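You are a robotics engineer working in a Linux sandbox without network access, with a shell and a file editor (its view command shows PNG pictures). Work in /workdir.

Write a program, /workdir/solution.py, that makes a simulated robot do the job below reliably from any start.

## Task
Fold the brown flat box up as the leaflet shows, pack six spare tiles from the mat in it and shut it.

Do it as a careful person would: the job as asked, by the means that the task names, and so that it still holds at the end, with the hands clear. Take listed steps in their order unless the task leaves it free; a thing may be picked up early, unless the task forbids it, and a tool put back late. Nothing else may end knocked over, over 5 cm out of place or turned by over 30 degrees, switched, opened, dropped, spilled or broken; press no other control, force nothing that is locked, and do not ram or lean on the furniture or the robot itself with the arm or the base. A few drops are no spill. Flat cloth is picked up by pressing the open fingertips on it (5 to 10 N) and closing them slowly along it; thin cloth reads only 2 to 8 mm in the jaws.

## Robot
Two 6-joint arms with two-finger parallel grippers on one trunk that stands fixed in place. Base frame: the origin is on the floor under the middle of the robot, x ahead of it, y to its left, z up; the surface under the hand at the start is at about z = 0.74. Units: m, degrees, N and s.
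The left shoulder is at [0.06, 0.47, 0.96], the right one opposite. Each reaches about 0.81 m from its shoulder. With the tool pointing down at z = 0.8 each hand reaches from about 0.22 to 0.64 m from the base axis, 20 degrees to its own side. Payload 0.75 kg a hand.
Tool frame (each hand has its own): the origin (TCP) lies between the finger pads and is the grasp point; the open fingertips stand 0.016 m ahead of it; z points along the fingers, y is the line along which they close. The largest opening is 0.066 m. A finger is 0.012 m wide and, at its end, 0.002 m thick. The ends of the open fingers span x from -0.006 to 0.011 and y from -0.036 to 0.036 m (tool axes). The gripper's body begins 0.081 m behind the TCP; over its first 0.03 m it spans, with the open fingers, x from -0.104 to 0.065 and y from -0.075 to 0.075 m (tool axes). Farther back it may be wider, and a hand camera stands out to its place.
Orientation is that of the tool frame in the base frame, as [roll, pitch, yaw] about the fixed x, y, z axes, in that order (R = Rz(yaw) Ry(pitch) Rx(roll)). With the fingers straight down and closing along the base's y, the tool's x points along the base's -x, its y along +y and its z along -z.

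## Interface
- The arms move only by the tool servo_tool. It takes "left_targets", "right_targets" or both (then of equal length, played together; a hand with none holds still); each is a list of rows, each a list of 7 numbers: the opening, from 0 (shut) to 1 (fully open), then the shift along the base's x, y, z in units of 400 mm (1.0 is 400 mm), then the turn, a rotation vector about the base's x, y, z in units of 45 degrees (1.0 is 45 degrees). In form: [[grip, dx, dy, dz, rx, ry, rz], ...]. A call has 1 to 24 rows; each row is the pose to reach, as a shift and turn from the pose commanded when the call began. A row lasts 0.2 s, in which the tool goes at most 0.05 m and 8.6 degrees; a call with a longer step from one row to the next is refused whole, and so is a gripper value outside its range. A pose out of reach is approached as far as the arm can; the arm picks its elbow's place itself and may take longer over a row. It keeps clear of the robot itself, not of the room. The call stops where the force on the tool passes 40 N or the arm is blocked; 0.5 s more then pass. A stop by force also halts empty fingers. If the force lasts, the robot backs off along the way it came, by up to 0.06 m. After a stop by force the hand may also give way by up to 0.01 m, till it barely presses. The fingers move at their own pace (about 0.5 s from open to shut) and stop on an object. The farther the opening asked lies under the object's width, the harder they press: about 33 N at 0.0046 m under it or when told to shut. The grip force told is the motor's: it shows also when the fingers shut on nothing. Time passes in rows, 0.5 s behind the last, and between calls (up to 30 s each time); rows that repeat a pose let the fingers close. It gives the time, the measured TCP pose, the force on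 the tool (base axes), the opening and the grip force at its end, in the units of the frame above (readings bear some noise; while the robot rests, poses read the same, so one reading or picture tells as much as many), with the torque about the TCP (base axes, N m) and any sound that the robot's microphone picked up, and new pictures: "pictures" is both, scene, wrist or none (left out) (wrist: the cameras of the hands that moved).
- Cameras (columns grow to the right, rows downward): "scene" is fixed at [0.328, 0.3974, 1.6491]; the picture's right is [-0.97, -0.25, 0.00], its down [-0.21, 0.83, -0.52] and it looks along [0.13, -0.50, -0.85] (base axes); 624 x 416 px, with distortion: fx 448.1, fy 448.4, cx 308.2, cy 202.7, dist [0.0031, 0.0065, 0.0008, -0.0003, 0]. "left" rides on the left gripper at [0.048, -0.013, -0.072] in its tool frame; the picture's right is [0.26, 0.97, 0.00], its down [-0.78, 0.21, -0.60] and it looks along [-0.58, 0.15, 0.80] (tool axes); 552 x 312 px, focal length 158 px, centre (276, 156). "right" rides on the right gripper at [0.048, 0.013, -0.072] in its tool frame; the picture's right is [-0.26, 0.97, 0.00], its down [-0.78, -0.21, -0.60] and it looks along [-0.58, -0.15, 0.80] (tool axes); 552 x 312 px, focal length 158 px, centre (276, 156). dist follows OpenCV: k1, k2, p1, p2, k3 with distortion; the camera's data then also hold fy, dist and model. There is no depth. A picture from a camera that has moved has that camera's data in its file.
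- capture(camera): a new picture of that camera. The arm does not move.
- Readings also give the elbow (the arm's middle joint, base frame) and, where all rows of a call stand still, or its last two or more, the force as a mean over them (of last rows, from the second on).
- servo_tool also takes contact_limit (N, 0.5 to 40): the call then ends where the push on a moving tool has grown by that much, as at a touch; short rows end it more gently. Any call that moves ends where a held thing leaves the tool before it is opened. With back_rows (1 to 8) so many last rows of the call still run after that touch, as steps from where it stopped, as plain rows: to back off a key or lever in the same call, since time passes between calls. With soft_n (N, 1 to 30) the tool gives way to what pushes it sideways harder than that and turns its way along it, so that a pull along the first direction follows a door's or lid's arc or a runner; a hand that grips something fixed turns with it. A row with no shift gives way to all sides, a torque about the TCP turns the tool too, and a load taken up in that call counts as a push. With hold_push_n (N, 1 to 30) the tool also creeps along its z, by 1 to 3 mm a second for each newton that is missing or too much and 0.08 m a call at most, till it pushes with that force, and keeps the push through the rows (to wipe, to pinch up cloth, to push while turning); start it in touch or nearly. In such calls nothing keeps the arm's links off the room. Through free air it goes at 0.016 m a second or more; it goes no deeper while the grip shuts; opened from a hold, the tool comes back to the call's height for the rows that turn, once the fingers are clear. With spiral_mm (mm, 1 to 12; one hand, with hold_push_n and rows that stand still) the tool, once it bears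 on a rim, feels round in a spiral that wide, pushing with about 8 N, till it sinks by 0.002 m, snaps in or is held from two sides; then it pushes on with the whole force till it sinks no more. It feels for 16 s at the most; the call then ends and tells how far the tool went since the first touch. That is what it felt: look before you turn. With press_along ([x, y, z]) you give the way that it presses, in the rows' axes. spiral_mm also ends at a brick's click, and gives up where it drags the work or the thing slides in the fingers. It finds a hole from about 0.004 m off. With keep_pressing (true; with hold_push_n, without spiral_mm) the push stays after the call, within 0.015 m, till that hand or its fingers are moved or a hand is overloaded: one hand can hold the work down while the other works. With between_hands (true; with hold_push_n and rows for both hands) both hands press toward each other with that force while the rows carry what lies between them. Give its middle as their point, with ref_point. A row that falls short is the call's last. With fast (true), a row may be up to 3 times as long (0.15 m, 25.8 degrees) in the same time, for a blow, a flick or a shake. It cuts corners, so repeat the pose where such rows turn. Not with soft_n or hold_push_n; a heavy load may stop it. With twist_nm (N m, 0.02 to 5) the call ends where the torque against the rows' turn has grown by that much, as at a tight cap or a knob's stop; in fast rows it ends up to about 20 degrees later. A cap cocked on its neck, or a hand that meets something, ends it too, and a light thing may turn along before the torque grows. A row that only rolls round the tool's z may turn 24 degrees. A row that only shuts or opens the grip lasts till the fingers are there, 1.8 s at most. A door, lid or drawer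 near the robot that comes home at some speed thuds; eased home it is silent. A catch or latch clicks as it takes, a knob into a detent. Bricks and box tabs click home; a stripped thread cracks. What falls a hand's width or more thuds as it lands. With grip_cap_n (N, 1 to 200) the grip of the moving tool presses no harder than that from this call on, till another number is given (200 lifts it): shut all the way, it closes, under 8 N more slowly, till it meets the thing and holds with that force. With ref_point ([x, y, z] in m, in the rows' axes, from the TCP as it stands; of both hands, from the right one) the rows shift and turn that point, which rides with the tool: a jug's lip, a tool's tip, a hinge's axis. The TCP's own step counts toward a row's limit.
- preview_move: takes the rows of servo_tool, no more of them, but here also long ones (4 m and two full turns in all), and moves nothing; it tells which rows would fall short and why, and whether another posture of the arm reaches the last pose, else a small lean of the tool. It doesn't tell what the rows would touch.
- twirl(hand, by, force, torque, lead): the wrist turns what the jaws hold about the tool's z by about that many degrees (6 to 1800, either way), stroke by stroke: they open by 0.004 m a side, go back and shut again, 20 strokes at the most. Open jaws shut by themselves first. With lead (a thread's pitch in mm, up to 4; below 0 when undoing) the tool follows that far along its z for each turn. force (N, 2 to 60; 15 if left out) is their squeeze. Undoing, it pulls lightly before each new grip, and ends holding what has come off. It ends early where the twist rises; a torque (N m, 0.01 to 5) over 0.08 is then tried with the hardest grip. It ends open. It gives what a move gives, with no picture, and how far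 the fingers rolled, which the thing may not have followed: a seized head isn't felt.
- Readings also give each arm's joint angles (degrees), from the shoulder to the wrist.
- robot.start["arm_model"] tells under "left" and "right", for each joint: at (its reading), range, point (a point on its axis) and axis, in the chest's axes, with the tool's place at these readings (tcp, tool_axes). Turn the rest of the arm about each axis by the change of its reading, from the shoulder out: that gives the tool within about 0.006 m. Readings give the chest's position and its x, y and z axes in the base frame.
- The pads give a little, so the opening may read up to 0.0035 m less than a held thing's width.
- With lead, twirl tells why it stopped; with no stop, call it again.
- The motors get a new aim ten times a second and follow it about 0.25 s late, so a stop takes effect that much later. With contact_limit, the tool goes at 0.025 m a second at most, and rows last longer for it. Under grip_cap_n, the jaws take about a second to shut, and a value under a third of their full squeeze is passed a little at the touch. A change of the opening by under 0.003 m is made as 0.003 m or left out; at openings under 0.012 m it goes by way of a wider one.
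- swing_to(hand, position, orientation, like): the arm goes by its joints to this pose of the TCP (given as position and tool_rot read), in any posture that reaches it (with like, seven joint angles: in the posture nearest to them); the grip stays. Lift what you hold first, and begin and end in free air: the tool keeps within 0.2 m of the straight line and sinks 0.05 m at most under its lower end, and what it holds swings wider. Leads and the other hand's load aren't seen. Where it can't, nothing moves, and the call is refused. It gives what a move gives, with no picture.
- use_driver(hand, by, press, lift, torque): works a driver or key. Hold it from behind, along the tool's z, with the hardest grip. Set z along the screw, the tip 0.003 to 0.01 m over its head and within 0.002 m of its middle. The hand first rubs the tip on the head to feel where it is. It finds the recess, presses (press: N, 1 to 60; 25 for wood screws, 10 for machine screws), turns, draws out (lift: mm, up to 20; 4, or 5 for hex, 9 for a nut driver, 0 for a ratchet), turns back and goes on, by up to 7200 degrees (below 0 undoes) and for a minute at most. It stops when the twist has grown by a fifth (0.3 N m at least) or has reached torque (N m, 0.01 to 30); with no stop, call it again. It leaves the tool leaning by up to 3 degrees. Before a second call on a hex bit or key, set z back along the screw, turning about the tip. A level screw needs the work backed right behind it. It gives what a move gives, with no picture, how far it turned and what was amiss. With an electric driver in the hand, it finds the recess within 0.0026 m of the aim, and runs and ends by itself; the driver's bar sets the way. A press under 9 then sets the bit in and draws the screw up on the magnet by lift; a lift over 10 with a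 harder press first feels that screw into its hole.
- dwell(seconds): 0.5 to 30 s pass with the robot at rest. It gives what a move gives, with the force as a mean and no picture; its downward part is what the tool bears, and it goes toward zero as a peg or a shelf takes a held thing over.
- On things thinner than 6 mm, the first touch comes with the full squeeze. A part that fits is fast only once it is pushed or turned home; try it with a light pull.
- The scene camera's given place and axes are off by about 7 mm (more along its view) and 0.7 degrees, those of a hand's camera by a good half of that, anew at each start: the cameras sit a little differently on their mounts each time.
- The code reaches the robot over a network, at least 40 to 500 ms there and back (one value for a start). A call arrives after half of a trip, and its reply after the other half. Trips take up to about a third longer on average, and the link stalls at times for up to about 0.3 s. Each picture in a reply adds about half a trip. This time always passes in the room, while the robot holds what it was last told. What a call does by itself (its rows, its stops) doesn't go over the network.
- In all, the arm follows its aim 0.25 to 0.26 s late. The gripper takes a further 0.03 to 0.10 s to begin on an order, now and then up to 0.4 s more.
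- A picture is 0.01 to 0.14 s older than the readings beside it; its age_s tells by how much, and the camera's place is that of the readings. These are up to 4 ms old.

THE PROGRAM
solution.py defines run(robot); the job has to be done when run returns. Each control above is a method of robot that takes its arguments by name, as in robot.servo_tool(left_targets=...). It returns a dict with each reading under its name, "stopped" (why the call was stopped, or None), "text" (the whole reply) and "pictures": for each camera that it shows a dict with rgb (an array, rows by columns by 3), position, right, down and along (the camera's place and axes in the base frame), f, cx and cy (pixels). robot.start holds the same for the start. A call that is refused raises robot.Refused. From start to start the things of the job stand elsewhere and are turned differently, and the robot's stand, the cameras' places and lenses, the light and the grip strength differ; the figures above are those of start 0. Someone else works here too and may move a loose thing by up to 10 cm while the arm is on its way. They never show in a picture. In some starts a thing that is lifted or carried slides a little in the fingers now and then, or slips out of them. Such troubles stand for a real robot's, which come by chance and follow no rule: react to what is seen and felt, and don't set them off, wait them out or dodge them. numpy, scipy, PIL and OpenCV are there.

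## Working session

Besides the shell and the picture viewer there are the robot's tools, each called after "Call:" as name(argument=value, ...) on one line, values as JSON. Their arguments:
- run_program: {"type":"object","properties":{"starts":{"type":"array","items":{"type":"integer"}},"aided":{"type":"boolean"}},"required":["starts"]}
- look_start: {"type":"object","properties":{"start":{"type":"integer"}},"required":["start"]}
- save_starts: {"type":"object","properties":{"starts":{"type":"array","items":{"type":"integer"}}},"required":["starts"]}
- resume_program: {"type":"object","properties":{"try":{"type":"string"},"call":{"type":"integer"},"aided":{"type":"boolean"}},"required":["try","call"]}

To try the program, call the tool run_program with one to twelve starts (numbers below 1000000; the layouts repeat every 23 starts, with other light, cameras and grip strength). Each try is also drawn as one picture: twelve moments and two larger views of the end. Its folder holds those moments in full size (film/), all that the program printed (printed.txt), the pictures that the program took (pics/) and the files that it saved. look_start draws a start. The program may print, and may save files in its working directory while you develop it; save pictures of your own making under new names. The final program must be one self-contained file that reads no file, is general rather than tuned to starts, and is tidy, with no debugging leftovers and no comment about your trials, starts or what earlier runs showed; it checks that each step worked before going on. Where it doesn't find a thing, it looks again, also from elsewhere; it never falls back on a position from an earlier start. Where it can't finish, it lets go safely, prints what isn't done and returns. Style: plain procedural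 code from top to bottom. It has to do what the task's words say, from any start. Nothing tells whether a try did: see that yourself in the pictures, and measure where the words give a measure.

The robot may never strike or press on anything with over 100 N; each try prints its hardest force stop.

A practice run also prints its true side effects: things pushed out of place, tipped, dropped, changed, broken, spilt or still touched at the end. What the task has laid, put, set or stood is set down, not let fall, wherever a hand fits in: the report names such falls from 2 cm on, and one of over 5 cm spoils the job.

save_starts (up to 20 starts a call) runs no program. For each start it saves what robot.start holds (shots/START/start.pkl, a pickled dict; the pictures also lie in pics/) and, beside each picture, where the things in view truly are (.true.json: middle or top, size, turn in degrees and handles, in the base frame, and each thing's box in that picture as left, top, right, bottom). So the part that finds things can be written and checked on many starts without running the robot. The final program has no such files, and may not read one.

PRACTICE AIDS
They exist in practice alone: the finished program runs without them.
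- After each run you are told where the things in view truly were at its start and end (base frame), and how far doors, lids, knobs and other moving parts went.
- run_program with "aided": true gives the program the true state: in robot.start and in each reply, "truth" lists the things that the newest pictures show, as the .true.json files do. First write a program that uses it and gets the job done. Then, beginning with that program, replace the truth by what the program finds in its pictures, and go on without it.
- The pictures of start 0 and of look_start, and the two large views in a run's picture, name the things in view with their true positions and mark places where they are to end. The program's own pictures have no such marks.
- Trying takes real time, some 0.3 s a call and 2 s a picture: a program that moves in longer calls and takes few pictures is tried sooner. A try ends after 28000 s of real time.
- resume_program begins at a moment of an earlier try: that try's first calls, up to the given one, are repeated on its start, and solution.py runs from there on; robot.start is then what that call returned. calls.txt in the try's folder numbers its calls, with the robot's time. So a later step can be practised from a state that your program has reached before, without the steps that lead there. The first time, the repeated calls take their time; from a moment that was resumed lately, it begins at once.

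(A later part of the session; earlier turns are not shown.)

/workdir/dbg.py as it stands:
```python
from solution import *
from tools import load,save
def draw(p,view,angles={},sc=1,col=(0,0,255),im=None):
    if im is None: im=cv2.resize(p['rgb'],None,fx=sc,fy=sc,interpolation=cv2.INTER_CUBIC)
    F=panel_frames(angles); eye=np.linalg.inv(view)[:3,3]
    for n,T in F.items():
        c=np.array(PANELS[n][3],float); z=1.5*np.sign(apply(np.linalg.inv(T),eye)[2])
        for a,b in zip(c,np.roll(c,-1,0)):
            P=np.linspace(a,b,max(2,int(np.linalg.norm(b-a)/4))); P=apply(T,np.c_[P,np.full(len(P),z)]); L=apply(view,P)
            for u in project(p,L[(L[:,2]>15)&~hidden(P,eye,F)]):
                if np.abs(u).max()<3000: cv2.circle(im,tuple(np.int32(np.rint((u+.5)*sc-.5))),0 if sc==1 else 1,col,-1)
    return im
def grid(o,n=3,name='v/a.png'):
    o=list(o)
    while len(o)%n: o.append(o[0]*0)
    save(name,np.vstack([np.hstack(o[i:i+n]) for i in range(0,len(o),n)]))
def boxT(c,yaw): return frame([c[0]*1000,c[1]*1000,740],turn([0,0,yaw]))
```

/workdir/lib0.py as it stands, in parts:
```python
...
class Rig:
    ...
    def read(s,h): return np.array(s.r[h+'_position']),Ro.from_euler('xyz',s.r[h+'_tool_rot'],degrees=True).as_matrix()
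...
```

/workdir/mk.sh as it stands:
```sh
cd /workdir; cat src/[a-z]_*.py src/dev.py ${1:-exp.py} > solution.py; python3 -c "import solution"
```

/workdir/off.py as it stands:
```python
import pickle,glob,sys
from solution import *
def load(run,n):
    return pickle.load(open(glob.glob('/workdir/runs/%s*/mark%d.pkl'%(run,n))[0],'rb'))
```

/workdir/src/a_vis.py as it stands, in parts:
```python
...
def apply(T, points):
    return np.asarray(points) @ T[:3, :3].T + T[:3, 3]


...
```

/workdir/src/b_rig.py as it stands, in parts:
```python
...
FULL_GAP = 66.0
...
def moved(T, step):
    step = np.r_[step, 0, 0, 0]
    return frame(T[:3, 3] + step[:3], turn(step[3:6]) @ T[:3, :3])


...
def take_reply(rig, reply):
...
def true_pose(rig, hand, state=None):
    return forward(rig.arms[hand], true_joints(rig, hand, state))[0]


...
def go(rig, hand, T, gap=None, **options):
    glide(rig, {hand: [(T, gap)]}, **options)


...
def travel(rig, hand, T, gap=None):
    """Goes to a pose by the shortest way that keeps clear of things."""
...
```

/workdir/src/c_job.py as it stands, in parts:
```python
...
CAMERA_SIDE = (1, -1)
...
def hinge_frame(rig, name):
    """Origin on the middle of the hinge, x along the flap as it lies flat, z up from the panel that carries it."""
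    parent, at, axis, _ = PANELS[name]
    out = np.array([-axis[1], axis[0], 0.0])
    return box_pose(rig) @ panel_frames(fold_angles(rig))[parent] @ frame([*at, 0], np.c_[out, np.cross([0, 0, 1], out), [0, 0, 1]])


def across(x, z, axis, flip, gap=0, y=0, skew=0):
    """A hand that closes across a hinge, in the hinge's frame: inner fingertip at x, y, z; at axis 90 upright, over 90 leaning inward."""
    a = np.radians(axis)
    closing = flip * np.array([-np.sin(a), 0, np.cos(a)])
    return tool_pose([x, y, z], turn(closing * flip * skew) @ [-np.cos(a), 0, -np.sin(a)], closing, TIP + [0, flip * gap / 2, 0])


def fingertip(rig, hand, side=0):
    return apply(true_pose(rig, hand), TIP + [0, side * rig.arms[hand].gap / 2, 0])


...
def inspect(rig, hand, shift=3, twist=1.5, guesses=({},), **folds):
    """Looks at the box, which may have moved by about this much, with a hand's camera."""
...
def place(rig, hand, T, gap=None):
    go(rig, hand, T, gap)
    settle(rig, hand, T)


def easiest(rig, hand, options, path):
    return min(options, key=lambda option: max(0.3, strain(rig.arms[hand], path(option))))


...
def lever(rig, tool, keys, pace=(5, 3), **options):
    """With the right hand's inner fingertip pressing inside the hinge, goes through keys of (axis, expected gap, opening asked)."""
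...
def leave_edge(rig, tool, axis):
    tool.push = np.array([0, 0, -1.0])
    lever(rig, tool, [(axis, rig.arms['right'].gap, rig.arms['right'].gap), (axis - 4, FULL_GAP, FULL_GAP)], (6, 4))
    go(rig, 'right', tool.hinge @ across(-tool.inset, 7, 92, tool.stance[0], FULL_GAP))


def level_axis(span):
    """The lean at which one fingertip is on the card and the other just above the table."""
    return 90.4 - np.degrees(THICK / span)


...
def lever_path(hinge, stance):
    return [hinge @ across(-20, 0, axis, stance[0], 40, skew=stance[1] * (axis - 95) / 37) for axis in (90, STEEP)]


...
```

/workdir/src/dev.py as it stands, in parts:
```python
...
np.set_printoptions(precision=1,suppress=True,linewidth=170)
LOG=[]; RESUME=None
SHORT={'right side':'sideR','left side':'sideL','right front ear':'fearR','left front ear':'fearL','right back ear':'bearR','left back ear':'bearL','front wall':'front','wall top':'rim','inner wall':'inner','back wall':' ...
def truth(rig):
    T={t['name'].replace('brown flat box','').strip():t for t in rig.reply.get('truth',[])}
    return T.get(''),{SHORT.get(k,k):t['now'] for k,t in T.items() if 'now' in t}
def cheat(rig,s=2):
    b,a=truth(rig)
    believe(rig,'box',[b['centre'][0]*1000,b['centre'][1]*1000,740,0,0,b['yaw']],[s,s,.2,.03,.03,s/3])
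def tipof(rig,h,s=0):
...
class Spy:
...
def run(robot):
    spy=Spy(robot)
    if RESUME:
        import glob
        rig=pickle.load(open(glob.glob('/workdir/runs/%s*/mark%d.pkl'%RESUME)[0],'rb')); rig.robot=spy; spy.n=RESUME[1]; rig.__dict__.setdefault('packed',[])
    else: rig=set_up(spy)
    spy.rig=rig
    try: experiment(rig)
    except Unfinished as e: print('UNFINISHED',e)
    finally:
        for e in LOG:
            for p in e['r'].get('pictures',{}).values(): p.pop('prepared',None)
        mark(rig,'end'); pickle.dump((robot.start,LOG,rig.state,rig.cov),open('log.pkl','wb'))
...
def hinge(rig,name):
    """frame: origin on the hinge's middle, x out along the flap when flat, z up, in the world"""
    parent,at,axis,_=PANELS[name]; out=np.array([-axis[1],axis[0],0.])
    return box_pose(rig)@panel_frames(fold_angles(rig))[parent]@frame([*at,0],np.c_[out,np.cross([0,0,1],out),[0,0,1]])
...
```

Call:
run_program(starts=[24,28,31,42], aided=true)

```text
start 24: the program ran to its end; ended at 1227 s after 768 calls; force stops 1, the hardest at 40 N; side effects: none; picture: runs/072_start24/film.png
truly, at the start (base frame, m): brown flat box middle [0.419, -0.244, 0.741], turned 141.0 degrees; spare tile middle [0.459, 0.21, 0.757], turned 0.0 degrees; brown flat box inside top [0.418, -0.245, 0.743], turned 141.0 degrees; spare tile middle [0.382, 0.118, 0.757], turned 7.0 degrees; spare tile middle [0.375, 0.203, 0.757], turned 2.0 degrees; spare tile middle [0.388, 0.033, 0.757], turned 9.0 degrees; spare tile middle [0.472, 0.04, 0.757], turned -1.0 degrees; spare tile middle [0.465, 0.125, 0.757], turned 12.0 degrees; brown flat box right side middle [0.324, -0.166, 0.741], turned to 0.0 degrees (shut 90.0, open 0.0); brown flat box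 right back ear middle [0.263, -0.239, 0.741], turned to 0.0 degrees (shut 90.0, open 0.0); brown flat box right front ear middle [0.386, -0.09, 0.741], turned to -0.0 degrees (shut 90.0, open 0.0); brown flat box front wall middle [0.48, -0.17, 0.741], turned to -0.0 degrees (shut 90.0, open 0.0); brown flat box back wall middle [0.358, -0.318, 0.741], turned to 0.0 degrees (shut 90.0, open 0.0); brown flat box wall top middle [0.495, -0.15, 0.741], turned to -0.0 degrees (shut 90.0, open 0.0); mat middle [0.423, 0.122, 0.744], turned 5.0 degrees; brown flat box inner wall middle [0.511, -0.132, 0.741], turned to 0.0 degrees (shut 90.0, open 0.0)
truly, at the end (base frame, m): brown flat box middle [0.427, -0.217, 0.742], turned -153.0 degrees; brown flat box inside top [0.428, -0.218, 0.743], turned -153.0 degrees; spare tile middle [0.382, 0.118, 0.757], turned 7.0 degrees; spare tile middle [0.375, 0.203, 0.757], turned 2.0 degrees; spare tile middle [0.388, 0.033, 0.757], turned 9.0 degrees; spare tile middle [0.472, 0.04, 0.757], turned -1.0 degrees; spare tile middle [0.465, 0.125, 0.757], turned 12.0 degrees; brown flat box right back ear middle [0.389, -0.319, 0.766], turned to 82.9 degrees (shut 90.0, open 0.0); brown flat box right side middle [0.334, -0.264, 0.763], turned to 82.5 degrees (shut 90.0, open 0.0); brown flat box right lid wing middle [0.412, -0.437, 0.742], turned to 0.1 degrees (shut 90.0, open 0.0); brown flat box right front ear middle [0.324, -0.186, 0.766], turned to 82.5 degrees (shut 90.0, open 0.0); brown flat box back wall middle [0.471, -0.302, 0.742], turned to -0.0 degrees (shut 90.0, open 0.0); mat middle [0.423, 0.122, 0.744], turned 5.0 degrees; brown flat box lid middle [0.512, -0.383, 0.741], turned to 0.0 degrees (shut 90.0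, open 0.0); brown flat box lid flap middle [0.551, -0.459, 0.742], turned to 0.3 degrees (shut 90.0, open 0.0); brown flat box left back ear middle [0.533, -0.246, 0.767], turned to 81.6 degrees (shut 90.0, open 0.0)
truly, parts that move: brown flat box right side turns from 90 (shut) to 0 (open) degrees: 0 at the start, 0 to 141.9 on the way, 82.5 at the end; brown flat box right back ear turns from 90 (shut) to 0 (open) degrees: 0 at the start, -15.8 to 159.1 on the way, 82.9 at the end; brown flat box right front ear turns from 90 (shut) to 0 (open) degrees: -0 at the start, -15.8 to 157.8 on the way, 82.5 at the end; brown flat box front wall turns from 90 (shut) to 0 (open) degrees: -0 at the start, -1.1 to 0.1 on the way, -0 at the end; brown flat box back wall turns from 90 (shut) to 0 (open) degrees: 0 at the start, -0.5 to 1.7 on the way, -0 at the end; brown flat box wall top turns from 90 (shut) to 0 (open) degrees: -0 at the start, -0.2 to 16.3 on the way, 4.1 at the end; brown flat box inner wall turns from 90 (shut) to 0 (open) degrees: 0 at the start, -0.4 to 79.5 on the way, 44.5 at the end; brown flat box lid turns from 90 (shut) to 0 (open) degrees: 0 at the start, 0 to 0 on the way, 0 at the end
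[   3 -122   12] inner=78(49) rim=12(10) box[-2 -3]+0 t0
   SEE 694 rim true 3.6 best 1(49.9) alt 28(35.8)
694 t1119 measured F [-3 -1 -3] gap 66.0/0 tip [  33 -156   67] inner=44(47) rim=4(1) box[-2 -4]+0 t0
702 t1129 shut F [-2  3 21] gap 49.0/2 tip [   1 -131    1] rim=4(10) box[-3 -4]+0 t0
704 t1132 clamped F [ 1 -7 19] gap 37.8/0 tip [   1 -125    1] inner=50(47) box[-3 -4]+0 t0
705 t1134 tipped F [ -2 -11  28] gap 35.5/0 tip [   2 -123    7] inner=68(47) rim=10(10) box[-3 -4]+0 t0
706 t1136 tipped F [ 5 -5 30] gap 34.8/0 tip [   3 -121   12] inner=79(47) rim=12(10) box[-3 -4]+0 t0
   SEE 713 rim true 4.3 best 3(48.3) alt 38(31.9)
713 t1145 measured F [ 0  0 -2] gap 65.7/0 tip [  33 -156   66] inner=44(46) rim=4(3) box[-3 -4]-1 t0
720 t1154 shut F [-1  3 22] gap 49.0/3 tip [   3 -132    1] rim=4(10) box[-2 -3]-1 t0
722 t1157 clamped F [ 0 -9 22] gap 37.4/0 tip [   2 -125    1] inner=50(47) box[-2 -4]+0 t0
723 t1159 tipped F [ -2 -11  23] gap 35.5/0 tip [   4 -122    7] inner=67(47) rim=10(10) box[-1 -4]+0 t0
724 t1161 tipped F [ 6 -5 27] gap 35.5/0 tip [   4 -120   12] inner=77(47) rim=12(10) box[-1 -4]+0 t0
   SEE 730 rim true 4.1 best -1(51.1) alt 21(41.4)
730 t1169 measured F [-6 -3 -1] gap 66.0/0 tip [  17 -188  107] inner=44(48) rim=4(-1) box[-1 -4]+0 t0
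737 t1179 shut F [-4  1 19] gap 49.0/1 tip [   2 -133    1] rim=4(10) box[-2 -3]+0 t0
739 t1181 clamped F [ -2 -10  22] gap 38.1/0 tip [   1 -128    1]  box[-2 -3]+0 t0
740 t1184 tipped F [ -2 -11  23] gap 35.8/0 tip [   3 -123    8] inner=65(49) rim=9(10) box[ 0 -6]+0 t0
741 t1186 tipped F [ 6 -3 27] gap 36.0/0 tip [   3 -121   12] inner=75(49) rim=11(10) box[ 0 -6]+0 t0
   SEE 746 rim true 3.6 best -1(49.5) alt 22(36.7)
746 t1193 measured F [-5 -2 -1] gap 65.5/0 tip [  31 -158   66] inner=44(50) rim=4(-1) box[-2 -4]+0 t0
753 t1202 shut F [ 0  2 19] gap 49.0/2 tip [   1 -131    1] rim=4(10) box[-3 -4]+0 t0
755 t1205 clamped F [ -3 -10  21] gap 38.2/0 tip [   1 -126    1] inner=49(50) box[-3 -4]+0 t0
756 t1208 tipped F [ -4 -13  26] gap 36.0/0 tip [   2 -123    8] inner=67(50) rim=9(10) box[-2 -4]+0 t0
757 t1210 tipped F [ 5 -4 27] gap 36.2/0 tip [   2 -119   12] inner=77(50) rim=12(10) box[-1 -6]+0 t0
   SEE 763 rim true 4.1 best -2(48.6) alt 23(34.9)
763 t1218 measured F [ 0  1 -3] gap 65.8/0 tip [  32 -159   67] inner=44(51) rim=4(-2) box[-2 -4]+0 t0
MISHAP 763 the rim would not take a crease
FAILED creasing the top of the front wall the rim would not take a crease
MARK 763 t1218
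MARK 768 end

start 28: the program ran to its end; ended at 1410 s after 847 calls; force stops 4, the hardest at 42 N; side effects: none; picture: runs/072_start28/film.png
truly, at the start (base frame, m): brown flat box middle [0.325, -0.078, 0.741], turned -57.0 degrees; spare tile middle [0.483, 0.242, 0.757], turned 96.0 degrees; brown flat box inside top [0.327, -0.077, 0.743], turned -57.0 degrees; spare tile middle [0.398, 0.239, 0.757], turned 94.0 degrees; spare tile middle [0.31, 0.32, 0.757], turned 87.0 degrees; spare tile middle [0.395, 0.323, 0.757], turned 99.0 degrees; spare tile middle [0.313, 0.236, 0.757], turned 89.0 degrees; spare tile middle [0.48, 0.326, 0.757], turned 86.0 degrees; brown flat box left side middle [0.259, 0.026, 0.741], turned to 0.0 degrees (shut 90.0, open 0.0); brown flat box left back ear middle [0.339, 0.077, 0.741], turned to 0.0 degrees (shut 90.0, open 0.0); brown flat box back wall middle [0.406, -0.026, 0.741], turned to -0.0 degrees (shut 90.0, open 0.0); brown flat box left front ear middle [0.177, -0.027, 0.741], turned to -0.0 degrees (shut 90.0, open 0.0); brown flat box front wall middle [0.245, -0.129, 0.741], turned to -0.0 degrees (shut 90.0, open 0.0); brown flat box wall top middle [0.224, -0.143, 0.741], turned to -0.0 degrees (shut 90.0, open 0.0); brown flat box inner wall middle [0.203, -0.156, 0.741], turned to 0.0 degrees (shut 90.0, open 0.0); mat middle [0.396, 0.281, 0.744], turned 92.0 degrees
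truly, at the end (base frame, m): brown flat box middle [0.397, -0.201, 0.742], turned -151.0 degrees; spare tile middle [0.483, 0.242, 0.757], turned 96.0 degrees; brown flat box inside top [0.398, -0.203, 0.743], turned -151.0 degrees; spare tile middle [0.398, 0.239, 0.757], turned 94.0 degrees; spare tile middle [0.31, 0.32, 0.757], turned 87.0 degrees; spare tile middle [0.395, 0.323, 0.757], turned 99.0 degrees; spare tile middle [0.313, 0.236, 0.757], turned 89.0 degrees; spare tile middle [0.48, 0.326, 0.757], turned 86.0 degrees; brown flat box right back ear middle [0.355, -0.309, 0.771], turned to 83.3 degrees (shut 90.0, open 0.0); brown flat box right lid wing middle [0.389, -0.421, 0.742], turned to 0.3 degrees (shut 90.0, open 0.0); brown flat box right side middle [0.3, -0.255, 0.761], turned to 64.6 degrees (shut 90.0, open 0.0); mat middle [0.396, 0.281, 0.744], turned 92.0 degrees; brown flat box back wall middle [0.443, -0.285, 0.742], turned to -0.0 degrees (shut 90.0, open 0.0); brown flat box lid middle [0.487, -0.364, 0.742], turned to -0.0 degrees (shut 90.0, open 0.0); brown flat box right front ear middle [0.286, -0.179, 0.772], turned to 85.2 degrees (shut 90.0, open 0.0); brown flat box lid flap middle [0.529, -0.44, 0.742], turned to 0.2 degrees (shut 90.0, open 0.0)
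truly, parts that move: brown flat box left side turns from 90 (shut) to 0 (open) degrees: 0 at the start, 0 to 140.3 on the way, 68.9 at the end; brown flat box left back ear turns from 90 (shut) to 0 (open) degrees: 0 at the start, -11.5 to 156 on the way, 82.2 at the end; brown flat box back wall turns from 90 (shut) to 0 (open) degrees: -0 at the start, -0.3 to 6.5 on the way, -0 at the end; brown flat box left front ear turns from 90 (shut) to 0 (open) degrees: -0 at the start, -11.5 to 156.8 on the way, 67.4 at the end; brown flat box front wall turns from 90 (shut) to 0 (open) degrees: -0 at the start, -1 to 107.5 on the way, 45.1 at the end; brown flat box wall top turns from 90 (shut) to 0 (open) degrees: -0 at the start, -0.2 to 44.7 on the way, 13.9 at the end; brown flat box inner wall turns from 90 (shut) to 0 (open) degrees: 0 at the start, -14.1 to 46.9 on the way, -2.7 at the end; brown flat box left lid wing turns from 90 (shut) to 0 (open) degrees: 0 at the start, 0 to 0.1 on the way, 0 at the end
6) rim=19(21) front=35(50) box[-1  8]-1 t0
     lower tip [ 80.4 -51.   33.2] (80, 30, 56, 35)
761 t1283 front F [ 0 -8  1] gap 35.6/0 tip [-50 -83  59] front=66(50) box[-1  8]-1 t0
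     lower tip [ 22.8 -49.7  47.3] (26, 40, 54, 35)
764 t1285 front F [  1 -11   6] gap 35.8/1 tip [-49 -58  62] inner=-5(6) fearL=100(83) front=93(50) box[-1  8]-1 t0
     lower tip [ -1.4 -49.3  49.9] (4, 36, 54, 35)
767 t1288 front F [ 1 -6 17] gap 43.7/2 tip [-50 -53  58] fearL=129(83) front=100(50) sideL=68(79) box[-1  8]-1 t0
     lower tip [ -4.  -49.7  42.9] (3, 22, 54, 42)
770 t1290 front F [  1 -10  20] gap 43.4/0 tip [-49 -48  57] rim=12(21) fearL=149(83) front=108(50) sideL=64(79) box[-1  8]-1 t0
     lower tip [ -9.2 -49.2  41.9] (3, 10, 54, 44)
773 t1293 front F [ 2 -2  3] gap 24.2/0 tip [-48 -75  13] fearL=81(83) front=59(50) inner=-3(6) box[-1  8]-1 t0
     lower tip [ 10.6 -48.1   4.7] (3, 9, 54, 20)
   NOFIT 776 (57, 0.40916470051029874)
   NOFIT 777 (54, 0.4010874267765517)
MISHAP 777 the box was lost from sight
   FIX 790 inner -3 -13
   FIX 790 rim 12 72
   FIX 790 front 59 79
   FIX 790 fearL 80 89
   FIX 790 sideL 66 90
   FIX 796 sideR 65 88
   SEE 807 front true 58.6 best 54(21.1) alt 65(19.1)
807 t1355 measured F [ 0  6 -1] gap 66.0/0 tip [  31 -147  106] inner=-3(-3) sideR=65(65) sideL=66(70) front=59(54) box[2 0]+0 t0
810 t1358 seen F [ 1 -5  0] gap 66.0/0 tip [   0 -132   75] fearL=80(80) box[2 2]+0 t0
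816 t1364 front F [-1 -5  1] gap 36.5/0 tip [ -50 -139   45] front=41(54) box[2 2]+0 t0
     lower tip [ 79.8 -50.2  33.1] (80, 30, 56, 35)
819 t1368 front F [ 0 -8  2] gap 36.6/0 tip [-50 -82  57] front=61(54) box[2 2]+0 t0
     lower tip [ 22.6 -49.8  45. ] (26, 40, 54, 35)
822 t1370 front F [-1 -8  5] gap 36.2/0 tip [-50 -57  62] fearL=91(80) front=89(54) box[2 2]+0 t0
     lower tip [ -2.4 -49.7  49.1] (4, 36, 54, 35)
825 t1373 front F [ 0 -7  2] gap 41.6/0 tip [-49 -65  23] fearL=84(80) front=58(54) box[2 2]+0 t0
     lower tip [  8.2 -49.1  10. ] (3, 22, 54, 42)
828 t1375 front F [ 0 -8  3] gap 44.6/0 tip [-49 -64  14]  box[2 2]+0 t0
     lower tip [  8.6 -49.4  -0.5] (3, 10, 54, 44)
831 t1377 front F [-1  5  2] gap 19.4/0 tip [-49 -74   6] fearL=68(80) front=45(54) sideL=69(69) box[2 2]+0 t0
     lower tip [  8.4 -48.6  -0.7] (3, 9, 54, 20)
   NOFIT 835 (54, 0.38338522077091064)
   NOFIT 836 (56, 0.3840345919789209)
MISHAP 836 the box was lost from sight
FAILED rolling the front wall over the box was lost from sight
MARK 836 t1384
MARK 847 end

start 31: the program ran to its end; ended at 398 s after 229 calls; force stops 3, the hardest at 40 N; side effects: none; picture: runs/072_start31/film.png
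truly, at the start (base frame, m): brown flat box middle [0.433, -0.313, 0.741], turned -142.0 degrees; spare tile middle [0.366, 0.091, 0.757], turned 16.0 degrees; brown flat box inside top [0.434, -0.314, 0.743], turned -142.0 degrees; spare tile middle [0.386, 0.008, 0.757], turned 18.0 degrees; spare tile middle [0.468, 0.028, 0.757], turned 8.0 degrees; spare tile middle [0.428, 0.193, 0.757], turned 9.0 degrees; spare tile middle [0.346, 0.174, 0.757], turned 11.0 degrees; spare tile middle [0.448, 0.111, 0.757], turned 21.0 degrees; brown flat box wall top middle [0.359, -0.218, 0.741], turned to -0.0 degrees (shut 90.0, open 0.0); brown flat box inner wall middle [0.344, -0.199, 0.741], turned to 0.0 degrees (shut 90.0, open 0.0); brown flat box front wall middle [0.374, -0.237, 0.741], turned to -0.0 degrees (shut 90.0, open 0.0); mat middle [0.407, 0.101, 0.744], turned 14.0 degrees; brown flat box left front ear middle [0.47, -0.16, 0.741], turned to -0.0 degrees (shut 90.0, open 0.0); brown flat box right front ear middle [0.276, -0.312, 0.741], turned to -0.0 degrees (shut 90.0, open 0.0); brown flat box left side middle [0.53, -0.237, 0.741], turned to 0.0 degrees (shut 90.0, open 0.0); brown flat box right side middle [0.336, -0.389, 0.741], turned to 0.0 degrees (shut 90.0, open 0.0)
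truly, at the end (base frame, m): brown flat box middle [0.522, -0.189, 0.742], turned -155.0 degrees; spare tile middle [0.366, 0.094, 0.757], turned 16.0 degrees; brown flat box inside top [0.522, -0.191, 0.743], turned -155.0 degrees; spare tile middle [0.386, 0.011, 0.757], turned 18.0 degrees; spare tile middle [0.468, 0.031, 0.757], turned 8.0 degrees; spare tile middle [0.428, 0.196, 0.757], turned 9.0 degrees; spare tile middle [0.346, 0.176, 0.757], turned 11.0 degrees; spare tile middle [0.448, 0.114, 0.757], turned 21.0 degrees; brown flat box right back ear middle [0.451, -0.327, 0.744], turned to 0.1 degrees (shut 90.0, open 0.0); brown flat box right side middle [0.41, -0.241, 0.744], turned to 7.0 degrees (shut 90.0, open 0.0); brown flat box right lid wing middle [0.499, -0.408, 0.742], turned to 0.1 degrees (shut 90.0, open 0.0); mat middle [0.407, 0.104, 0.744], turned 14.0 degrees; brown flat box right front ear middle [0.369, -0.153, 0.744], turned to 0.3 degrees (shut 90.0, open 0.0); brown flat box back wall middle [0.562, -0.276, 0.742], turned to 0.0 degrees (shut 90.0, open 0.0); brown flat box lid middle [0.601, -0.358, 0.741], turned to -0.0 degrees (shut 90.0, open 0.0); brown flat box lid flap middle [0.637, -0.436, 0.742], turned to 0.0 degrees (shut 90.0, open 0.0)
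truly, parts that move: brown flat box wall top turns from 90 (shut) to 0 (open) degrees: -0 at the start, -0 to 0.2 on the way, 0.2 at the end; brown flat box inner wall turns from 90 (shut) to 0 (open) degrees: 0 at the start, 0 to 0.1 on the way, 0.1 at the end; brown flat box front wall turns from 90 (shut) to 0 (open) degrees: -0 at the start, -0 to 0.3 on the way, 0.1 at the end; brown flat box left front ear turns from 90 (shut) to 0 (open) degrees: -0 at the start, -0 to 0.1 on the way, 0.1 at the end; brown flat box right front ear turns from 90 (shut) to 0 (open) degrees: -0 at the start, -0 to 0.4 on the way, 0.3 at the end; brown flat box left side turns from 90 (shut) to 0 (open) degrees: 0 at the start, 0 to 0 on the way, 0 at the end; brown flat box right side turns from 90 (shut) to 0 (open) degrees: 0 at the start, 0 to 26 on the way, 7 at the end; brown flat box back wall turns from 90 (shut) to 0 (open) degrees: -0 at the start, -0 to 0.1 on the way, 0 at the end
.8/0 tip [109   0  10]  box[1 5]+0 t0
   SEE 150 sideR true 0.8 best 3(44.7) alt 57(25.8)
150 t258 measured F [-4  0 -2] gap 66.1/0 tip [194  45  68] sideR=1(3) box[-3  2]+0 t0
159 t272 shut F [ 7  0 19] gap 52.1/10 tip [118   0   2] sideR=1(10) box[-5  2]+0 t0
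161 t276 clamped F [11 -1 25] gap 50.2/16 tip [114   0   2]  box[0 4]+0 t0
  call 162 stopped in row 2 (right hand): the force on the tool passed its limit at 40 N (the readings are from after the stop); the commanded pose is now the measured one
MISHAP 162 a move was cut short: stopped in row 2 (right hand): the force on the tool passed its limit at 40 N (the readings are from after the stop); the commanded pose is now the measured one
   SEE 181 sideR true 0.8 best -1(46.6) alt 19(38.1)
181 t310 measured F [3 2 1] gap 63.5/0 tip [ 135 -124   68]  box[-4  3]+1 t0
191 t330 shut F [ 6  0 16] gap 54.3/6 tip [117   0   2] sideR=1(10) box[-4  4]+1 t0
193 t333 clamped F [12  0 23] gap 53.2/16 tip [115   0   2]  box[-3  4]+0 t0
194 t335 tipped F [13  0 23] gap 47.9/14 tip [108  -1  11] sideR=22(10) box[4 6]+0 t0
198 t343 shut F [ 5  2 19] gap 48.3/0 tip [121   1   3] sideR=5(10) box[2 5]+0 t0
199 t345 lean F [ 8  0 13] gap 36.9/0 tip [110   0   7]  box[6 6]-1 t0
200 t347 lean F [11  0 20] gap 27.0/0 tip [104   0   8]  box[6 6]-1 t0
201 t349 lean F [11  1 20] gap 16.3/0 tip [97  0  8]  box[7 6]-1 t0
202 t351 lean F [11  0 20] gap 3.4/0 tip [91  0  5]  box[8 6]-1 t0
203 t352 lean F [14 -1 23] gap 0.0/28 tip [87  1  3]  box[8 6]-1 t0
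   SEE 210 sideR true 4.5 best 4(41.2) alt 39(26.8)
210 t364 measured F [-1  0  1] gap 66.1/0 tip [ 144 -126   68] sideR=4(4) box[-2  4]+0 t0
220 t380 shut F [ 5  0 20] gap 50.9/9 tip [118   1   2] sideR=4(10) box[-4  3]+1 t0
222 t383 clamped F [12  0 21] gap 48.3/16 tip [113   1   2]  box[1 6]+0 t0
223 t385 tipped F [13  0 22] gap 44.1/10 tip [107   0  10] sideR=26(10) box[7 7]+0 t0
  call 224 stopped in row 2 (right hand): the force on the tool passed its limit at 40 N (the readings are from after the stop); the commanded pose is now the measured one
MISHAP 224 a move was cut short: stopped in row 2 (right hand): the force on the tool passed its limit at 40 N (the readings are from after the stop); the commanded pose is now the measured one
FAILED raising the right side a move was cut short: stopped in row 2 (right hand): the force on the tool passed its limit at 40 N (the readings are from after the stop); the commanded pose is now the measured one
MARK 224 t386
MARK 229 end

start 42: the program ran to its end; ended at 1324 s after 883 calls; force stops 2, the hardest at 40 N; side effects: none; picture: runs/072_start42/film.png
truly, at the start (base frame, m): brown flat box middle [0.405, -0.041, 0.741], turned -161.0 degrees; spare tile middle [0.488, 0.224, 0.757], turned 106.0 degrees; brown flat box inside top [0.406, -0.043, 0.743], turned -161.0 degrees; spare tile middle [0.322, 0.188, 0.757], turned 99.0 degrees; spare tile middle [0.405, 0.206, 0.757], turned 104.0 degrees; spare tile middle [0.304, 0.27, 0.757], turned 97.0 degrees; spare tile middle [0.387, 0.288, 0.757], turned 109.0 degrees; spare tile middle [0.47, 0.306, 0.757], turned 96.0 degrees; brown flat box front wall middle [0.374, 0.049, 0.741], turned to -0.0 degrees (shut 90.0, open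 0.0); brown flat box wall top middle [0.366, 0.073, 0.741], turned to -0.0 degrees (shut 90.0, open 0.0); brown flat box right side middle [0.289, -0.081, 0.741], turned to 0.0 degrees (shut 90.0, open 0.0); brown flat box right front ear middle [0.257, 0.011, 0.741], turned to -0.0 degrees (shut 90.0, open 0.0); brown flat box inner wall middle [0.358, 0.096, 0.741], turned to 0.0 degrees (shut 90.0, open 0.0); brown flat box back wall middle [0.436, -0.132, 0.741], turned to -0.0 degrees (shut 90.0, open 0.0); brown flat box right back ear middle [0.32, -0.171, 0.741], turned to 0.0 degrees (shut 90.0, open 0.0); brown flat box left side middle [0.522, -0.002, 0.741], turned to 0.0 degrees (shut 90.0, open 0.0)
truly, at the end (base frame, m): brown flat box middle [0.395, -0.205, 0.742], turned -148.0 degrees; spare tile middle [0.488, 0.224, 0.757], turned 106.0 degrees; brown flat box inside top [0.396, -0.206, 0.743], turned -148.0 degrees; spare tile middle [0.405, 0.206, 0.757], turned 104.0 degrees; spare tile middle [0.304, 0.27, 0.757], turned 97.0 degrees; spare tile middle [0.387, 0.288, 0.757], turned 109.0 degrees; spare tile middle [0.47, 0.306, 0.757], turned 96.0 degrees; brown flat box right back ear middle [0.365, -0.31, 0.766], turned to 82.5 degrees (shut 90.0, open 0.0); brown flat box right side middle [0.306, -0.26, 0.763], turned to 81.0 degrees (shut 90.0, open 0.0); brown flat box right lid wing middle [0.399, -0.425, 0.742], turned to 0.1 degrees (shut 90.0, open 0.0); mat middle [0.396, 0.247, 0.744], turned 102.0 degrees; brown flat box back wall middle [0.446, -0.286, 0.742], turned to 0.0 degrees (shut 90.0, open 0.0); brown flat box right front ear middle [0.289, -0.183, 0.767], turned to 82.9 degrees (shut 90.0, open 0.0); brown flat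 box lid middle [0.493, -0.363, 0.742], turned to -0.0 degrees (shut 90.0, open 0.0); brown flat box lid flap middle [0.539, -0.436, 0.742], turned to 0.2 degrees (shut 90.0, open 0.0); brown flat box left back ear middle [0.504, -0.225, 0.767], turned to 81.3 degrees (shut 90.0, open 0.0)
truly, parts that move: brown flat box front wall turns from 90 (shut) to 0 (open) degrees: -0 at the start, -1.2 to 0.2 on the way, 0 at the end; brown flat box wall top turns from 90 (shut) to 0 (open) degrees: -0 at the start, -0.2 to 49.8 on the way, 13.6 at the end; brown flat box right side turns from 90 (shut) to 0 (open) degrees: 0 at the start, 0 to 139.3 on the way, 81 at the end; brown flat box right front ear turns from 90 (shut) to 0 (open) degrees: -0 at the start, -10.1 to 160.1 on the way, 82.9 at the end; brown flat box inner wall turns from 90 (shut) to 0 (open) degrees: 0 at the start, -0.2 to 17.5 on the way, 3 at the end; brown flat box back wall turns from 90 (shut) to 0 (open) degrees: -0 at the start, -0.6 to 1.7 on the way, 0 at the end; brown flat box right back ear turns from 90 (shut) to 0 (open) degrees: 0 at the start, -10.1 to 158.3 on the way, 82.5 at the end; brown flat box left side turns from 90 (shut) to 0 (open) degrees: 0 at the start, 0 to 138 on the way, 79.2 at the end
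[ 0 -7  0] gap 65.5/0 tip [  1 -80  30]  box[ 2 -1]+0 t0
     lower tip [32.2  0.8  8.3] (34, 7, 53, 66)
816 t1235 front F [ 0 -8  1] gap 65.5/0 tip [ -2 -44  72]  box[ 2 -1]+0 t0
     lower tip [-5.4 -1.5 49.6] (7, 33, 53, 66)
819 t1238 front F [ 1  6 -3] gap 65.5/0 tip [  -1 -111   46]  box[ 2 -1]+0 t0
     lower tip [64.6 -0.6 26.2] (66, 28, 56, 66)
   SEE 826 front true -0.0 best -2(43.6) alt 59(24.3)
826 t1246 measured F [1 2 1] gap 65.5/0 tip [  56 -171  106] inner=3(6) box[3 0]+0 t0
829 t1250 seen F [ 0 -5  1] gap 65.5/0 tip [   1 -130   75] rim=14(9) box[2 0]+0 t0
834 t1256 front F [ 0  5 -3] gap 0.0/2 tip [   0 -134   16] front=-0(45) box[2 0]+0 t0
     lower tip [59.7  0.4 14. ] (np.float64(56.13127555043441), np.float64(17.798373876248846), np.float64(54.0), 0)
837 t1260 front F [ 0 -6  1] gap 0.0/2 tip [  1 -89  91]  box[2 0]+0 t0
     lower tip [15.2  1.4 89.9] (np.float64(33.22088659616405), np.float64(56.060524796854), np.float64(62.0), 0)
841 t1266 front F [-2 -6  2] gap 65.7/0 tip [  0 -81  29]  box[2 0]+0 t0
     lower tip [33.1  0.3  7.8] (34, 7, 53, 66)
844 t1269 front F [-1 -7  1] gap 65.7/0 tip [  0 -43  73]  box[2 0]+0 t0
     lower tip [-5.8 -0.2 49.7] (7, 33, 53, 66)
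847 t1273 front F [ 2  6 -2] gap 65.7/0 tip [   0 -113   46]  box[2 0]+0 t0
     lower tip [66.2  0.3 26.2] (66, 28, 56, 66)
   SEE 853 front true -0.0 best 1(47.6) alt 58(25.7)
853 t1279 measured F [ 1  4 -2] gap 65.7/0 tip [  87 -186  108]  box[ 4 -1]+0 t0
   FIX 856 inner 3 12
   FIX 856 rim 14 4
856 t1283 seen F [-2 -6  1] gap 65.7/0 tip [   3 -132   75] inner=3(3) rim=14(14) box[3 0]+0 t0
861 t1289 front F [ 0  5 -3] gap 0.0/10 tip [   0 -131   16] front=-0(45) box[3 0]+0 t0
     lower tip [56.8 -0.  14.1] (np.float64(56.13127555043441), np.float64(17.798373876248846), np.float64(54.0), 0)
864 t1293 front F [-1 -8  0] gap 0.0/9 tip [  1 -87  90]  box[3 0]+0 t0
     lower tip [13.5  1.2 88.3] (np.float64(33.22088659616405), np.float64(56.060524796854), np.float64(62.0), 0)
868 t1299 front F [-1 -6  2] gap 65.9/0 tip [  1 -81  29]  box[3 0]+0 t0
     lower tip [33.8  1.1  7.8] (34, 7, 53, 66)
871 t1302 front F [-1 -8  1] gap 65.9/0 tip [ -2 -42  73]  box[3 0]+0 t0
     lower tip [-6.8 -1.9 50.2] (7, 33, 53, 66)
874 t1306 front F [ 0  6 -2] gap 65.9/0 tip [   0 -111   47]  box[3 0]+0 t0
     lower tip [63.9  0.2 27.1] (66, 28, 56, 66)
MISHAP 874 the front wall would not rise
FAILED rolling the front wall over the front wall would not rise
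MARK 874 t1306
MARK 883 end
```

```bash
cd /workdir; for s in 24 28 31 42; do echo == $s; grep -E "STEP|MISHAP|FIX|NOFIT" runs/072_start$s/printed.txt | cut -c1-110 | head -32; done; for s in 24 28 31 42; do grep SEE runs/072_start$s/printed.txt | awk '{print $3,$5,$7,$9}' | sed 's/(/ /g;s/)//g' | awk '{d=$2-$3; if (d<0) d=-d; n++; if(d>5||$4-$6<3) printf "%s | ",$0} END {print n}'; done
```

```text
== 24
MARK 0 STEP 0 finding the blank t0
MARK 18 STEP 1 raising the right side t19
MARK 102 STEP 2 raising the left side t162
MISHAP 192 a move was cut short: stopped in row 2 (right hand): the force on the tool passed its limit at 40 N
MARK 221 STEP 3 folding the right ears in t367
MARK 257 STEP 4 folding the left ears in t444
MARK 299 STEP 5 creasing the top of the front wall t522
   FIX 402 inner 28 19
   FIX 402 rim 3 12
MISHAP 456 the rim would not take a crease
   FIX 473 inner 39 31
MISHAP 612 the rim would not take a crease
MISHAP 763 the rim would not take a crease
== 28
MARK 0 STEP 0 finding the blank t0
MARK 18 STEP 1 raising the right side t23
MISHAP 95 a move was cut short: stopped in row 2 (right hand): the force on the tool passed its limit at 40 N 
MARK 112 STEP 2 raising the left side t185
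MISHAP 169 a move was cut short: stopped in row 2 (right hand): the force on the tool passed its limit at 40 N
   FIX 179 sideL 75 -12
MARK 197 STEP 3 folding the right ears in t345
MARK 238 STEP 4 folding the left ears in t434
MARK 279 STEP 5 creasing the top of the front wall t514
MISHAP 391 a move was cut short: stopped in row 2 (right hand): the force on the tool passed its limit at 42 N
   FIX 466 rim 16 8
   FIX 587 inner 24 36
   FIX 587 rim 21 10
MISHAP 587 the rim would not take a crease
   FIX 656 inner 24 34
   FIX 656 rim 23 13
MARK 656 STEP 6 rolling the front wall over t1130
MISHAP 682 a move was cut short: stopped in row 2 (right hand): the force on the tool passed its limit at 40 N
   FIX 694 inner 6 24
   FIX 720 front 27 14
   FIX 749 rim 23 44
   FIX 749 front 46 60
   NOFIT 776 (57, 0.40916470051029874)
   NOFIT 777 (54, 0.4010874267765517)
MISHAP 777 the box was lost from sight
   FIX 790 inner -3 -13
   FIX 790 rim 12 72
   FIX 790 front 59 79
   FIX 790 fearL 80 89
   FIX 790 sideL 66 90
   FIX 796 sideR 65 88
   NOFIT 835 (54, 0.38338522077091064)
== 31
MARK 0 STEP 0 finding the blank t0
MARK 17 STEP 1 raising the right side t21
MISHAP 44 a move was cut short: stopped in row 2 (right hand): the force on the tool passed its limit at 40 N 
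MISHAP 162 a move was cut short: stopped in row 2 (right hand): the force on the tool passed its limit at 40 N
MISHAP 224 a move was cut short: stopped in row 2 (right hand): the force on the tool passed its limit at 40 N
== 42
MARK 0 STEP 0 finding the blank t0
MARK 17 STEP 1 raising the right side t22
MISHAP 76 a move was cut short: stopped in row 3 (right hand): the force on the tool passed its limit at 40 N 
MARK 167 STEP 2 raising the left side t264
MISHAP 251 a move was cut short: stopped in row 4 (right hand): the force on the tool passed its limit at 40 N
MARK 281 STEP 3 folding the right ears in t450
MARK 327 STEP 4 folding the left ears in t538
MARK 371 STEP 5 creasing the top of the front wall t618
MARK 484 STEP 6 rolling the front wall over t804
   FIX 563 rim 14 5
   FIX 586 inner 3 11
   FIX 586 rim 14 5
MISHAP 609 the front wall would not rise
   FIX 621 front 0 28
   FIX 667 inner 3 12
   FIX 667 rim 14 4
MISHAP 740 the front wall would not rise
   FIX 754 front 0 30
   FIX 754 rim 14 6
   FIX 801 inner 3 13
   FIX 801 rim 14 3
   FIX 856 inner 3 12
   FIX 856 rim 14 4
MISHAP 874 the front wall would not rise
sideR 78.9 76 32.7 -2 32.0 | sideL 74.3 74 30.3 -4 27.4 | bearR 83.4 82 69.5 32 67.7 | fearR 82.9 81 69.9 4 67.9 | bearL 82.1 82 37.9 -8 35.9 | rim 1.6 7 27.9 16 26.4 | rim 2.5 6 50.0 15 49.7 | rim 3.4 12 45.9 46 32.7 | rim 4.0 -2 47.6 22 39.6 | rim 4.2 -1 52.8 21 43.9 | rim 4.1 -1 51.1 21 41.4 | rim 4.1 -2 48.6 23 34.9 | 35
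sideR 80.4 81 37.6 17 36.5 | bearR 83.7 81 41.2 -4 40.4 | rim 16.1 8 39.7 18 38.0 | rim 18.6 12 43.1 47 31.9 | rim 21.3 10 41.9 20 41.0 | rim 21.3 18 38.2 4 36.8 | rim 22.9 13 20.7 23 19.8 | front 27.3 14 35.5 24 33.2 | front 46.3 60 23.1 39 22.2 | front 58.6 54 21.1 65 19.1 | 27
8
sideR 80.8 82 31.9 24 30.1 | bearR 83.2 81 40.5 -4 39.7 | rim 0.9 -1 21.3 10 19.8 | rim 7.3 5 23.1 15 20.5 | rim 22.4 25 30.1 14 29.4 | 29
```

```bash
cd /workdir; sed -n '/STEP 1/,$p' runs/072_start31/printed.txt | grep -v "SEE\|MISHAP" | cut -c1-125 | head -48; echo; sed -n '/STEP 1/,/STEP 2/p' runs/072_start42/printed.txt | grep -v "SEE\|MISHAP\|lean" | cut -c1-125 | head -40
```

```text
MARK 17 STEP 1 raising the right side t21
26 t44 dragged F [ 0  0 -2] gap 66.1/0 tip [ -4 -19  71]  box[-7  4]+0 t0
41 t70 shut F [ 5  0 26] gap 52.8/8 tip [119   1   3] sideR=-0(10) box[-5  4]+1 t0
43 t73 clamped F [13  0 25] gap 48.3/19 tip [112   1   3]  box[4 7]+0 t0
  call 44 stopped in row 2 (right hand): the force on the tool passed its limit at 40 N (the readings are from after the stop
59 t101 measured F [-4 -1 -1] gap 66.1/0 tip [187  37  69]  box[-3  3]+0 t0
67 t117 shut F [ 8  1 22] gap 53.2/9 tip [118   0   2] sideR=0(10) box[-5  3]+0 t0
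69 t120 clamped F [13  0 23] gap 50.9/16 tip [115   0   2]  box[-1  5]-1 t0
70 t123 tipped F [10  1 21] gap 42.6/0 tip [108   0  10]  box[4 6]-1 t0
77 t132 measured F [ 3 -1  1] gap 65.7/0 tip [199  42  68]  box[-2  3]+0 t0
85 t146 shut F [ 4 -1 19] gap 52.1/8 tip [119   0   2] sideR=0(10) box[-5  2]+0 t0
87 t149 clamped F [10  1 22] gap 47.1/16 tip [113   0   2]  box[3 5]-1 t0
88 t151 tipped F [11  0 21] gap 40.3/0 tip [107   1   9]  box[6 6]-1 t0
94 t160 measured F [-4  0 -2] gap 65.7/0 tip [201  43  68]  box[-4  2]+0 t0
103 t178 shut F [ 5  0 22] gap 52.4/9 tip [119   0   2] sideR=1(10) box[-4  2]+0 t0
105 t180 clamped F [12  0 23] gap 50.5/15 tip [114   0   2]  box[0 4]+0 t0
106 t183 tipped F [10  0 19] gap 40.7/0 tip [107   1   9]  box[6 5]-1 t0
111 t191 measured F [-3  0 -2] gap 65.7/0 tip [196  42  69]  box[-3  2]+0 t0
121 t209 shut F [ 8 -1 21] gap 52.8/8 tip [117   0   2] sideR=0(10) box[-4  3]+0 t0
123 t213 clamped F [ 9  1 21] gap 49.0/16 tip [113   0   3]  box[1 5]+0 t0
124 t215 tipped F [11  0 21] gap 41.4/0 tip [107   0   9]  box[5 6]-1 t0
131 t225 measured F [-1  1  0] gap 65.7/0 tip [195  45  69]  box[-4  3]+0 t0
141 t243 shut F [ 2  0 19] gap 52.8/9 tip [119   0   3] sideR=0(10) box[-6  2]+0 t0
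143 t247 clamped F [11 -1 24] gap 51.3/16 tip [115   0   3]  box[-2  3]+0 t0
144 t249 tipped F [10  0 20] gap 41.8/0 tip [109   0  10]  box[1 5]+0 t0
150 t258 measured F [-4  0 -2] gap 66.1/0 tip [194  45  68] sideR=1(3) box[-3  2]+0 t0
159 t272 shut F [ 7  0 19] gap 52.1/10 tip [118   0   2] sideR=1(10) box[-5  2]+0 t0
161 t276 clamped F [11 -1 25] gap 50.2/16 tip [114   0   2]  box[0 4]+0 t0
  call 162 stopped in row 2 (right hand): the force on the tool passed its limit at 40 N (the readings are from after the sto
181 t310 measured F [3 2 1] gap 63.5/0 tip [ 135 -124   68]  box[-4  3]+1 t0
191 t330 shut F [ 6  0 16] gap 54.3/6 tip [117   0   2] sideR=1(10) box[-4  4]+1 t0
193 t333 clamped F [12  0 23] gap 53.2/16 tip [115   0   2]  box[-3  4]+0 t0
194 t335 tipped F [13  0 23] gap 47.9/14 tip [108  -1  11] sideR=22(10) box[4 6]+0 t0
198 t343 shut F [ 5  2 19] gap 48.3/0 tip [121   1   3] sideR=5(10) box[2 5]+0 t0
199 t345 lean F [ 8  0 13] gap 36.9/0 tip [110   0   7]  box[6 6]-1 t0
200 t347 lean F [11  0 20] gap 27.0/0 tip [104   0   8]  box[6 6]-1 t0
201 t349 lean F [11  1 20] gap 16.3/0 tip [97  0  8]  box[7 6]-1 t0
202 t351 lean F [11  0 20] gap 3.4/0 tip [91  0  5]  box[8 6]-1 t0
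203 t352 lean F [14 -1 23] gap 0.0/28 tip [87  1  3]  box[8 6]-1 t0
210 t364 measured F [-1  0  1] gap 66.1/0 tip [ 144 -126   68] sideR=4(4) box[-2  4]+0 t0
220 t380 shut F [ 5  0 20] gap 50.9/9 tip [118   1   2] sideR=4(10) box[-4  3]+1 t0
222 t383 clamped F [12  0 21] gap 48.3/16 tip [113   1   2]  box[1 6]+0 t0
223 t385 tipped F [13  0 22] gap 44.1/10 tip [107   0  10] sideR=26(10) box[7 7]+0 t0
  call 224 stopped in row 2 (right hand): the force on the tool passed its limit at 40 N (the readings are from after the sto
FAILED raising the right side a move was cut short: stopped in row 2 (right hand): the force on the tool passed its limit at 
MARK 224 t386
MARK 229 end

MARK 17 STEP 1 raising the right side t22
28 t46 dragged F [ 1 -1 -2] gap 65.9/0 tip [ 0 12 69]  box[-2  9]+1 t0
41 t64 shut F [ 4 -1 22] gap 54.2/7 tip [118   1   3] sideR=0(10) box[-2  9]+1 t0
43 t67 clamped F [11  0 21] gap 52.3/17 tip [116   1   3]  box[ 0 10]+1 t0
44 t70 tipped F [10  1 22] gap 41.4/0 tip [109   0  10]  box[ 3 11]+0 t0
49 t76 measured F [4 3 0] gap 65.9/0 tip [136 -77  68]  box[-1 10]+0 t0
55 t89 shut F [ 7  1 21] gap 54.6/8 tip [117   0   3] sideR=1(10) box[-1 10]+1 t0
57 t92 clamped F [11  1 20] gap 49.3/10 tip [113   0   2]  box[ 5 12]+1 t0
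58 t94 tipped F [ 8  0 19] gap 42.0/0 tip [106   0  10]  box[ 8 13]+1 t0
65 t103 measured F [-1 -1  0] gap 65.9/0 tip [139 -80  68] sideR=2(4) box[-1  9]+1 t0
74 t119 shut F [ 8  1 21] gap 56.3/7 tip [116   0   3] sideR=2(10) box[-1  9]+1 t0
  call 76 stopped in row 3 (right hand): the force on the tool passed its limit at 40 N (the readings are from after the stop
96 t151 measured F [4 4 0] gap 65.9/0 tip [130 -78  68] sideR=2(2) box[-2 10]+1 t0
106 t168 shut F [ 5  2 20] gap 57.3/8 tip [116   1   3] sideR=2(10) box[-2 10]+1 t0
108 t171 clamped F [12  1 26] gap 57.1/16 tip [115   1   3]  box[-2 10]+1 t0
109 t174 tipped F [14  2 24] gap 49.8/6 tip [110   0  12] sideR=24(10) box[ 5 12]+0 t0
113 t180 shut F [ 6  2 16] gap 47.9/0 tip [115   1   4] sideR=6(10) box[ 5 13]+0 t0
124 t197 measured F [-3 -2 -2] gap 65.9/0 tip [145 -77  67] sideR=19(22) box[ 0 11]+1 t0
134 t214 shut F [ 7  3 23] gap 54.8/7 tip [113   2   4]  box[-1 10]+1 t0
  call 139 stopped in row 2 (right hand): the held thing left the tool; the commanded pose is now the measured one
149 t236 measured F [4 2 2] gap 65.9/0 tip [132 -79  67] sideR=74(74) box[-1 12]+0 t0
156 t246 shut F [ 2  0 16] gap 25.4/0 tip [96  2  4] sideR=77(74) box[-2 11]+0 t0
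167 t264 measured F [-1 -1  3] gap 65.9/0 tip [ 142 -124   68] sideR=81(82) box[ 1 12]+0 t0
MARK 167 STEP 2 raising the left side t264
```

```bash
cd /workdir; python3 - <<'E'
s=open('src/dev.py').read()
s=s.replace("LOG=[]; RESUME=None\n","""LOG=[]; RESUME=None
import builtins; say=builtins.print; OUT=[]
def print(*a):
    if not OUT: OUT.append(open('log.txt','w') if LOG or RUNNING else __import__('sys').stdout)
    say(*a,file=OUT[0],flush=True)
    if str(a[0]).startswith(('FAILED','UNFIN')): say(*a)
RUNNING=[]
""").replace("    spy=Spy(robot)\n","    spy=Spy(robot); RUNNING.append(1)\n")
open('src/dev.py','w').write(s)
for f in ('dbg.py','off.py'):
    t=open(f).read().replace("from solution import *\n","from solution import *\ndel print\n"); open(f,'w').write(t)
E
cat > exp.py <<'E'
RESUME=('072_start31',26)
def experiment(rig):
    name,length='sideR',43.5; arm=rig.arms['right']
    stance=easiest(rig,'right',[(f,0) for f in CAMERA_SIDE],lambda s: lever_path(hinge_frame(rig,name),s))
    pose=lambda inset,z,axis=90: hinge_frame(rig,name)@across(-inset,z,axis,stance[0],FULL_GAP)
    travel(rig,'right',pose(12,70),FULL_GAP); inset=14
    for cap,press,inward,da in ((8,15,0,0),(12,20,0,0),(12,20,0,-1.2),(12,20,0,1.2),(16,24,0,0),(16,24,-6,0),(8,15,0,-1.2)):
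      try:
        level=level_axis(inset+length)+da
        go(rig,'right',pose(inset,45,level),FULL_GAP); inspect(rig,'right',5,3)
        place(rig,'right',pose(inset,20,level)); inspect(rig,'right',1,.5); place(rig,'right',pose(inset,7,level))
        tool=SimpleNamespace(hinge=hinge_frame(rig,name),stance=stance,inset=inset,push=np.array([0,0,-10.]),press=press)
        H=np.linalg.inv(tool.hinge)
        def st():
            T=H@true_pose(rig,'right'); o=apply(H,fingertip(rig,'right',-stance[0])); i=apply(H,fingertip(rig,'right',stance[0]))
            f=arm.force@tool.hinge[:3,:3]
            return '[%.1f g%.1f/%.0f ax%.1f zi%.1f zo%.1f F%.0f,%.0f]'%(truth(rig)[1].get(name,-99),arm.gap,rig.reply['right_grasp_force'],np.degrees(np.arctan2(-T[2,2],-T[0,2])),i[2],o[2],f[0],f[2])
        out=''
        lever(rig,tool,[(level,66,66)],grip_cap_n=cap); lever(rig,tool,[(level,62,60)]); out+=st()
        lever(rig,tool,[(level,57.5,53),(level,57.5,47)]); out+=st()
        tool.push+=[inward,0,0]; g=arm.gap
        lever(rig,tool,[(level,g,g-8)]); out+=st()+'\n     '
        for k in range(1,8):
            lever(rig,tool,[(level+2*k,arm.gap,arm.grip)]); out+=st()
            if truth(rig)[1].get(name,0)>8.5 or arm.gap<g-7: break
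        take_reply(rig,rig.robot.dwell(seconds=3)); out+=' dwell'+st()
        print(cap,press,inward,da,out)
        leave_edge(rig,tool,level+2*k)
      except Unfinished as e:
        print(cap,press,out,e); go(rig,'right',moved(true_pose(rig,'right'),[0,0,40]),FULL_GAP)
E
sh mk.sh
```

```text
(no output)
```

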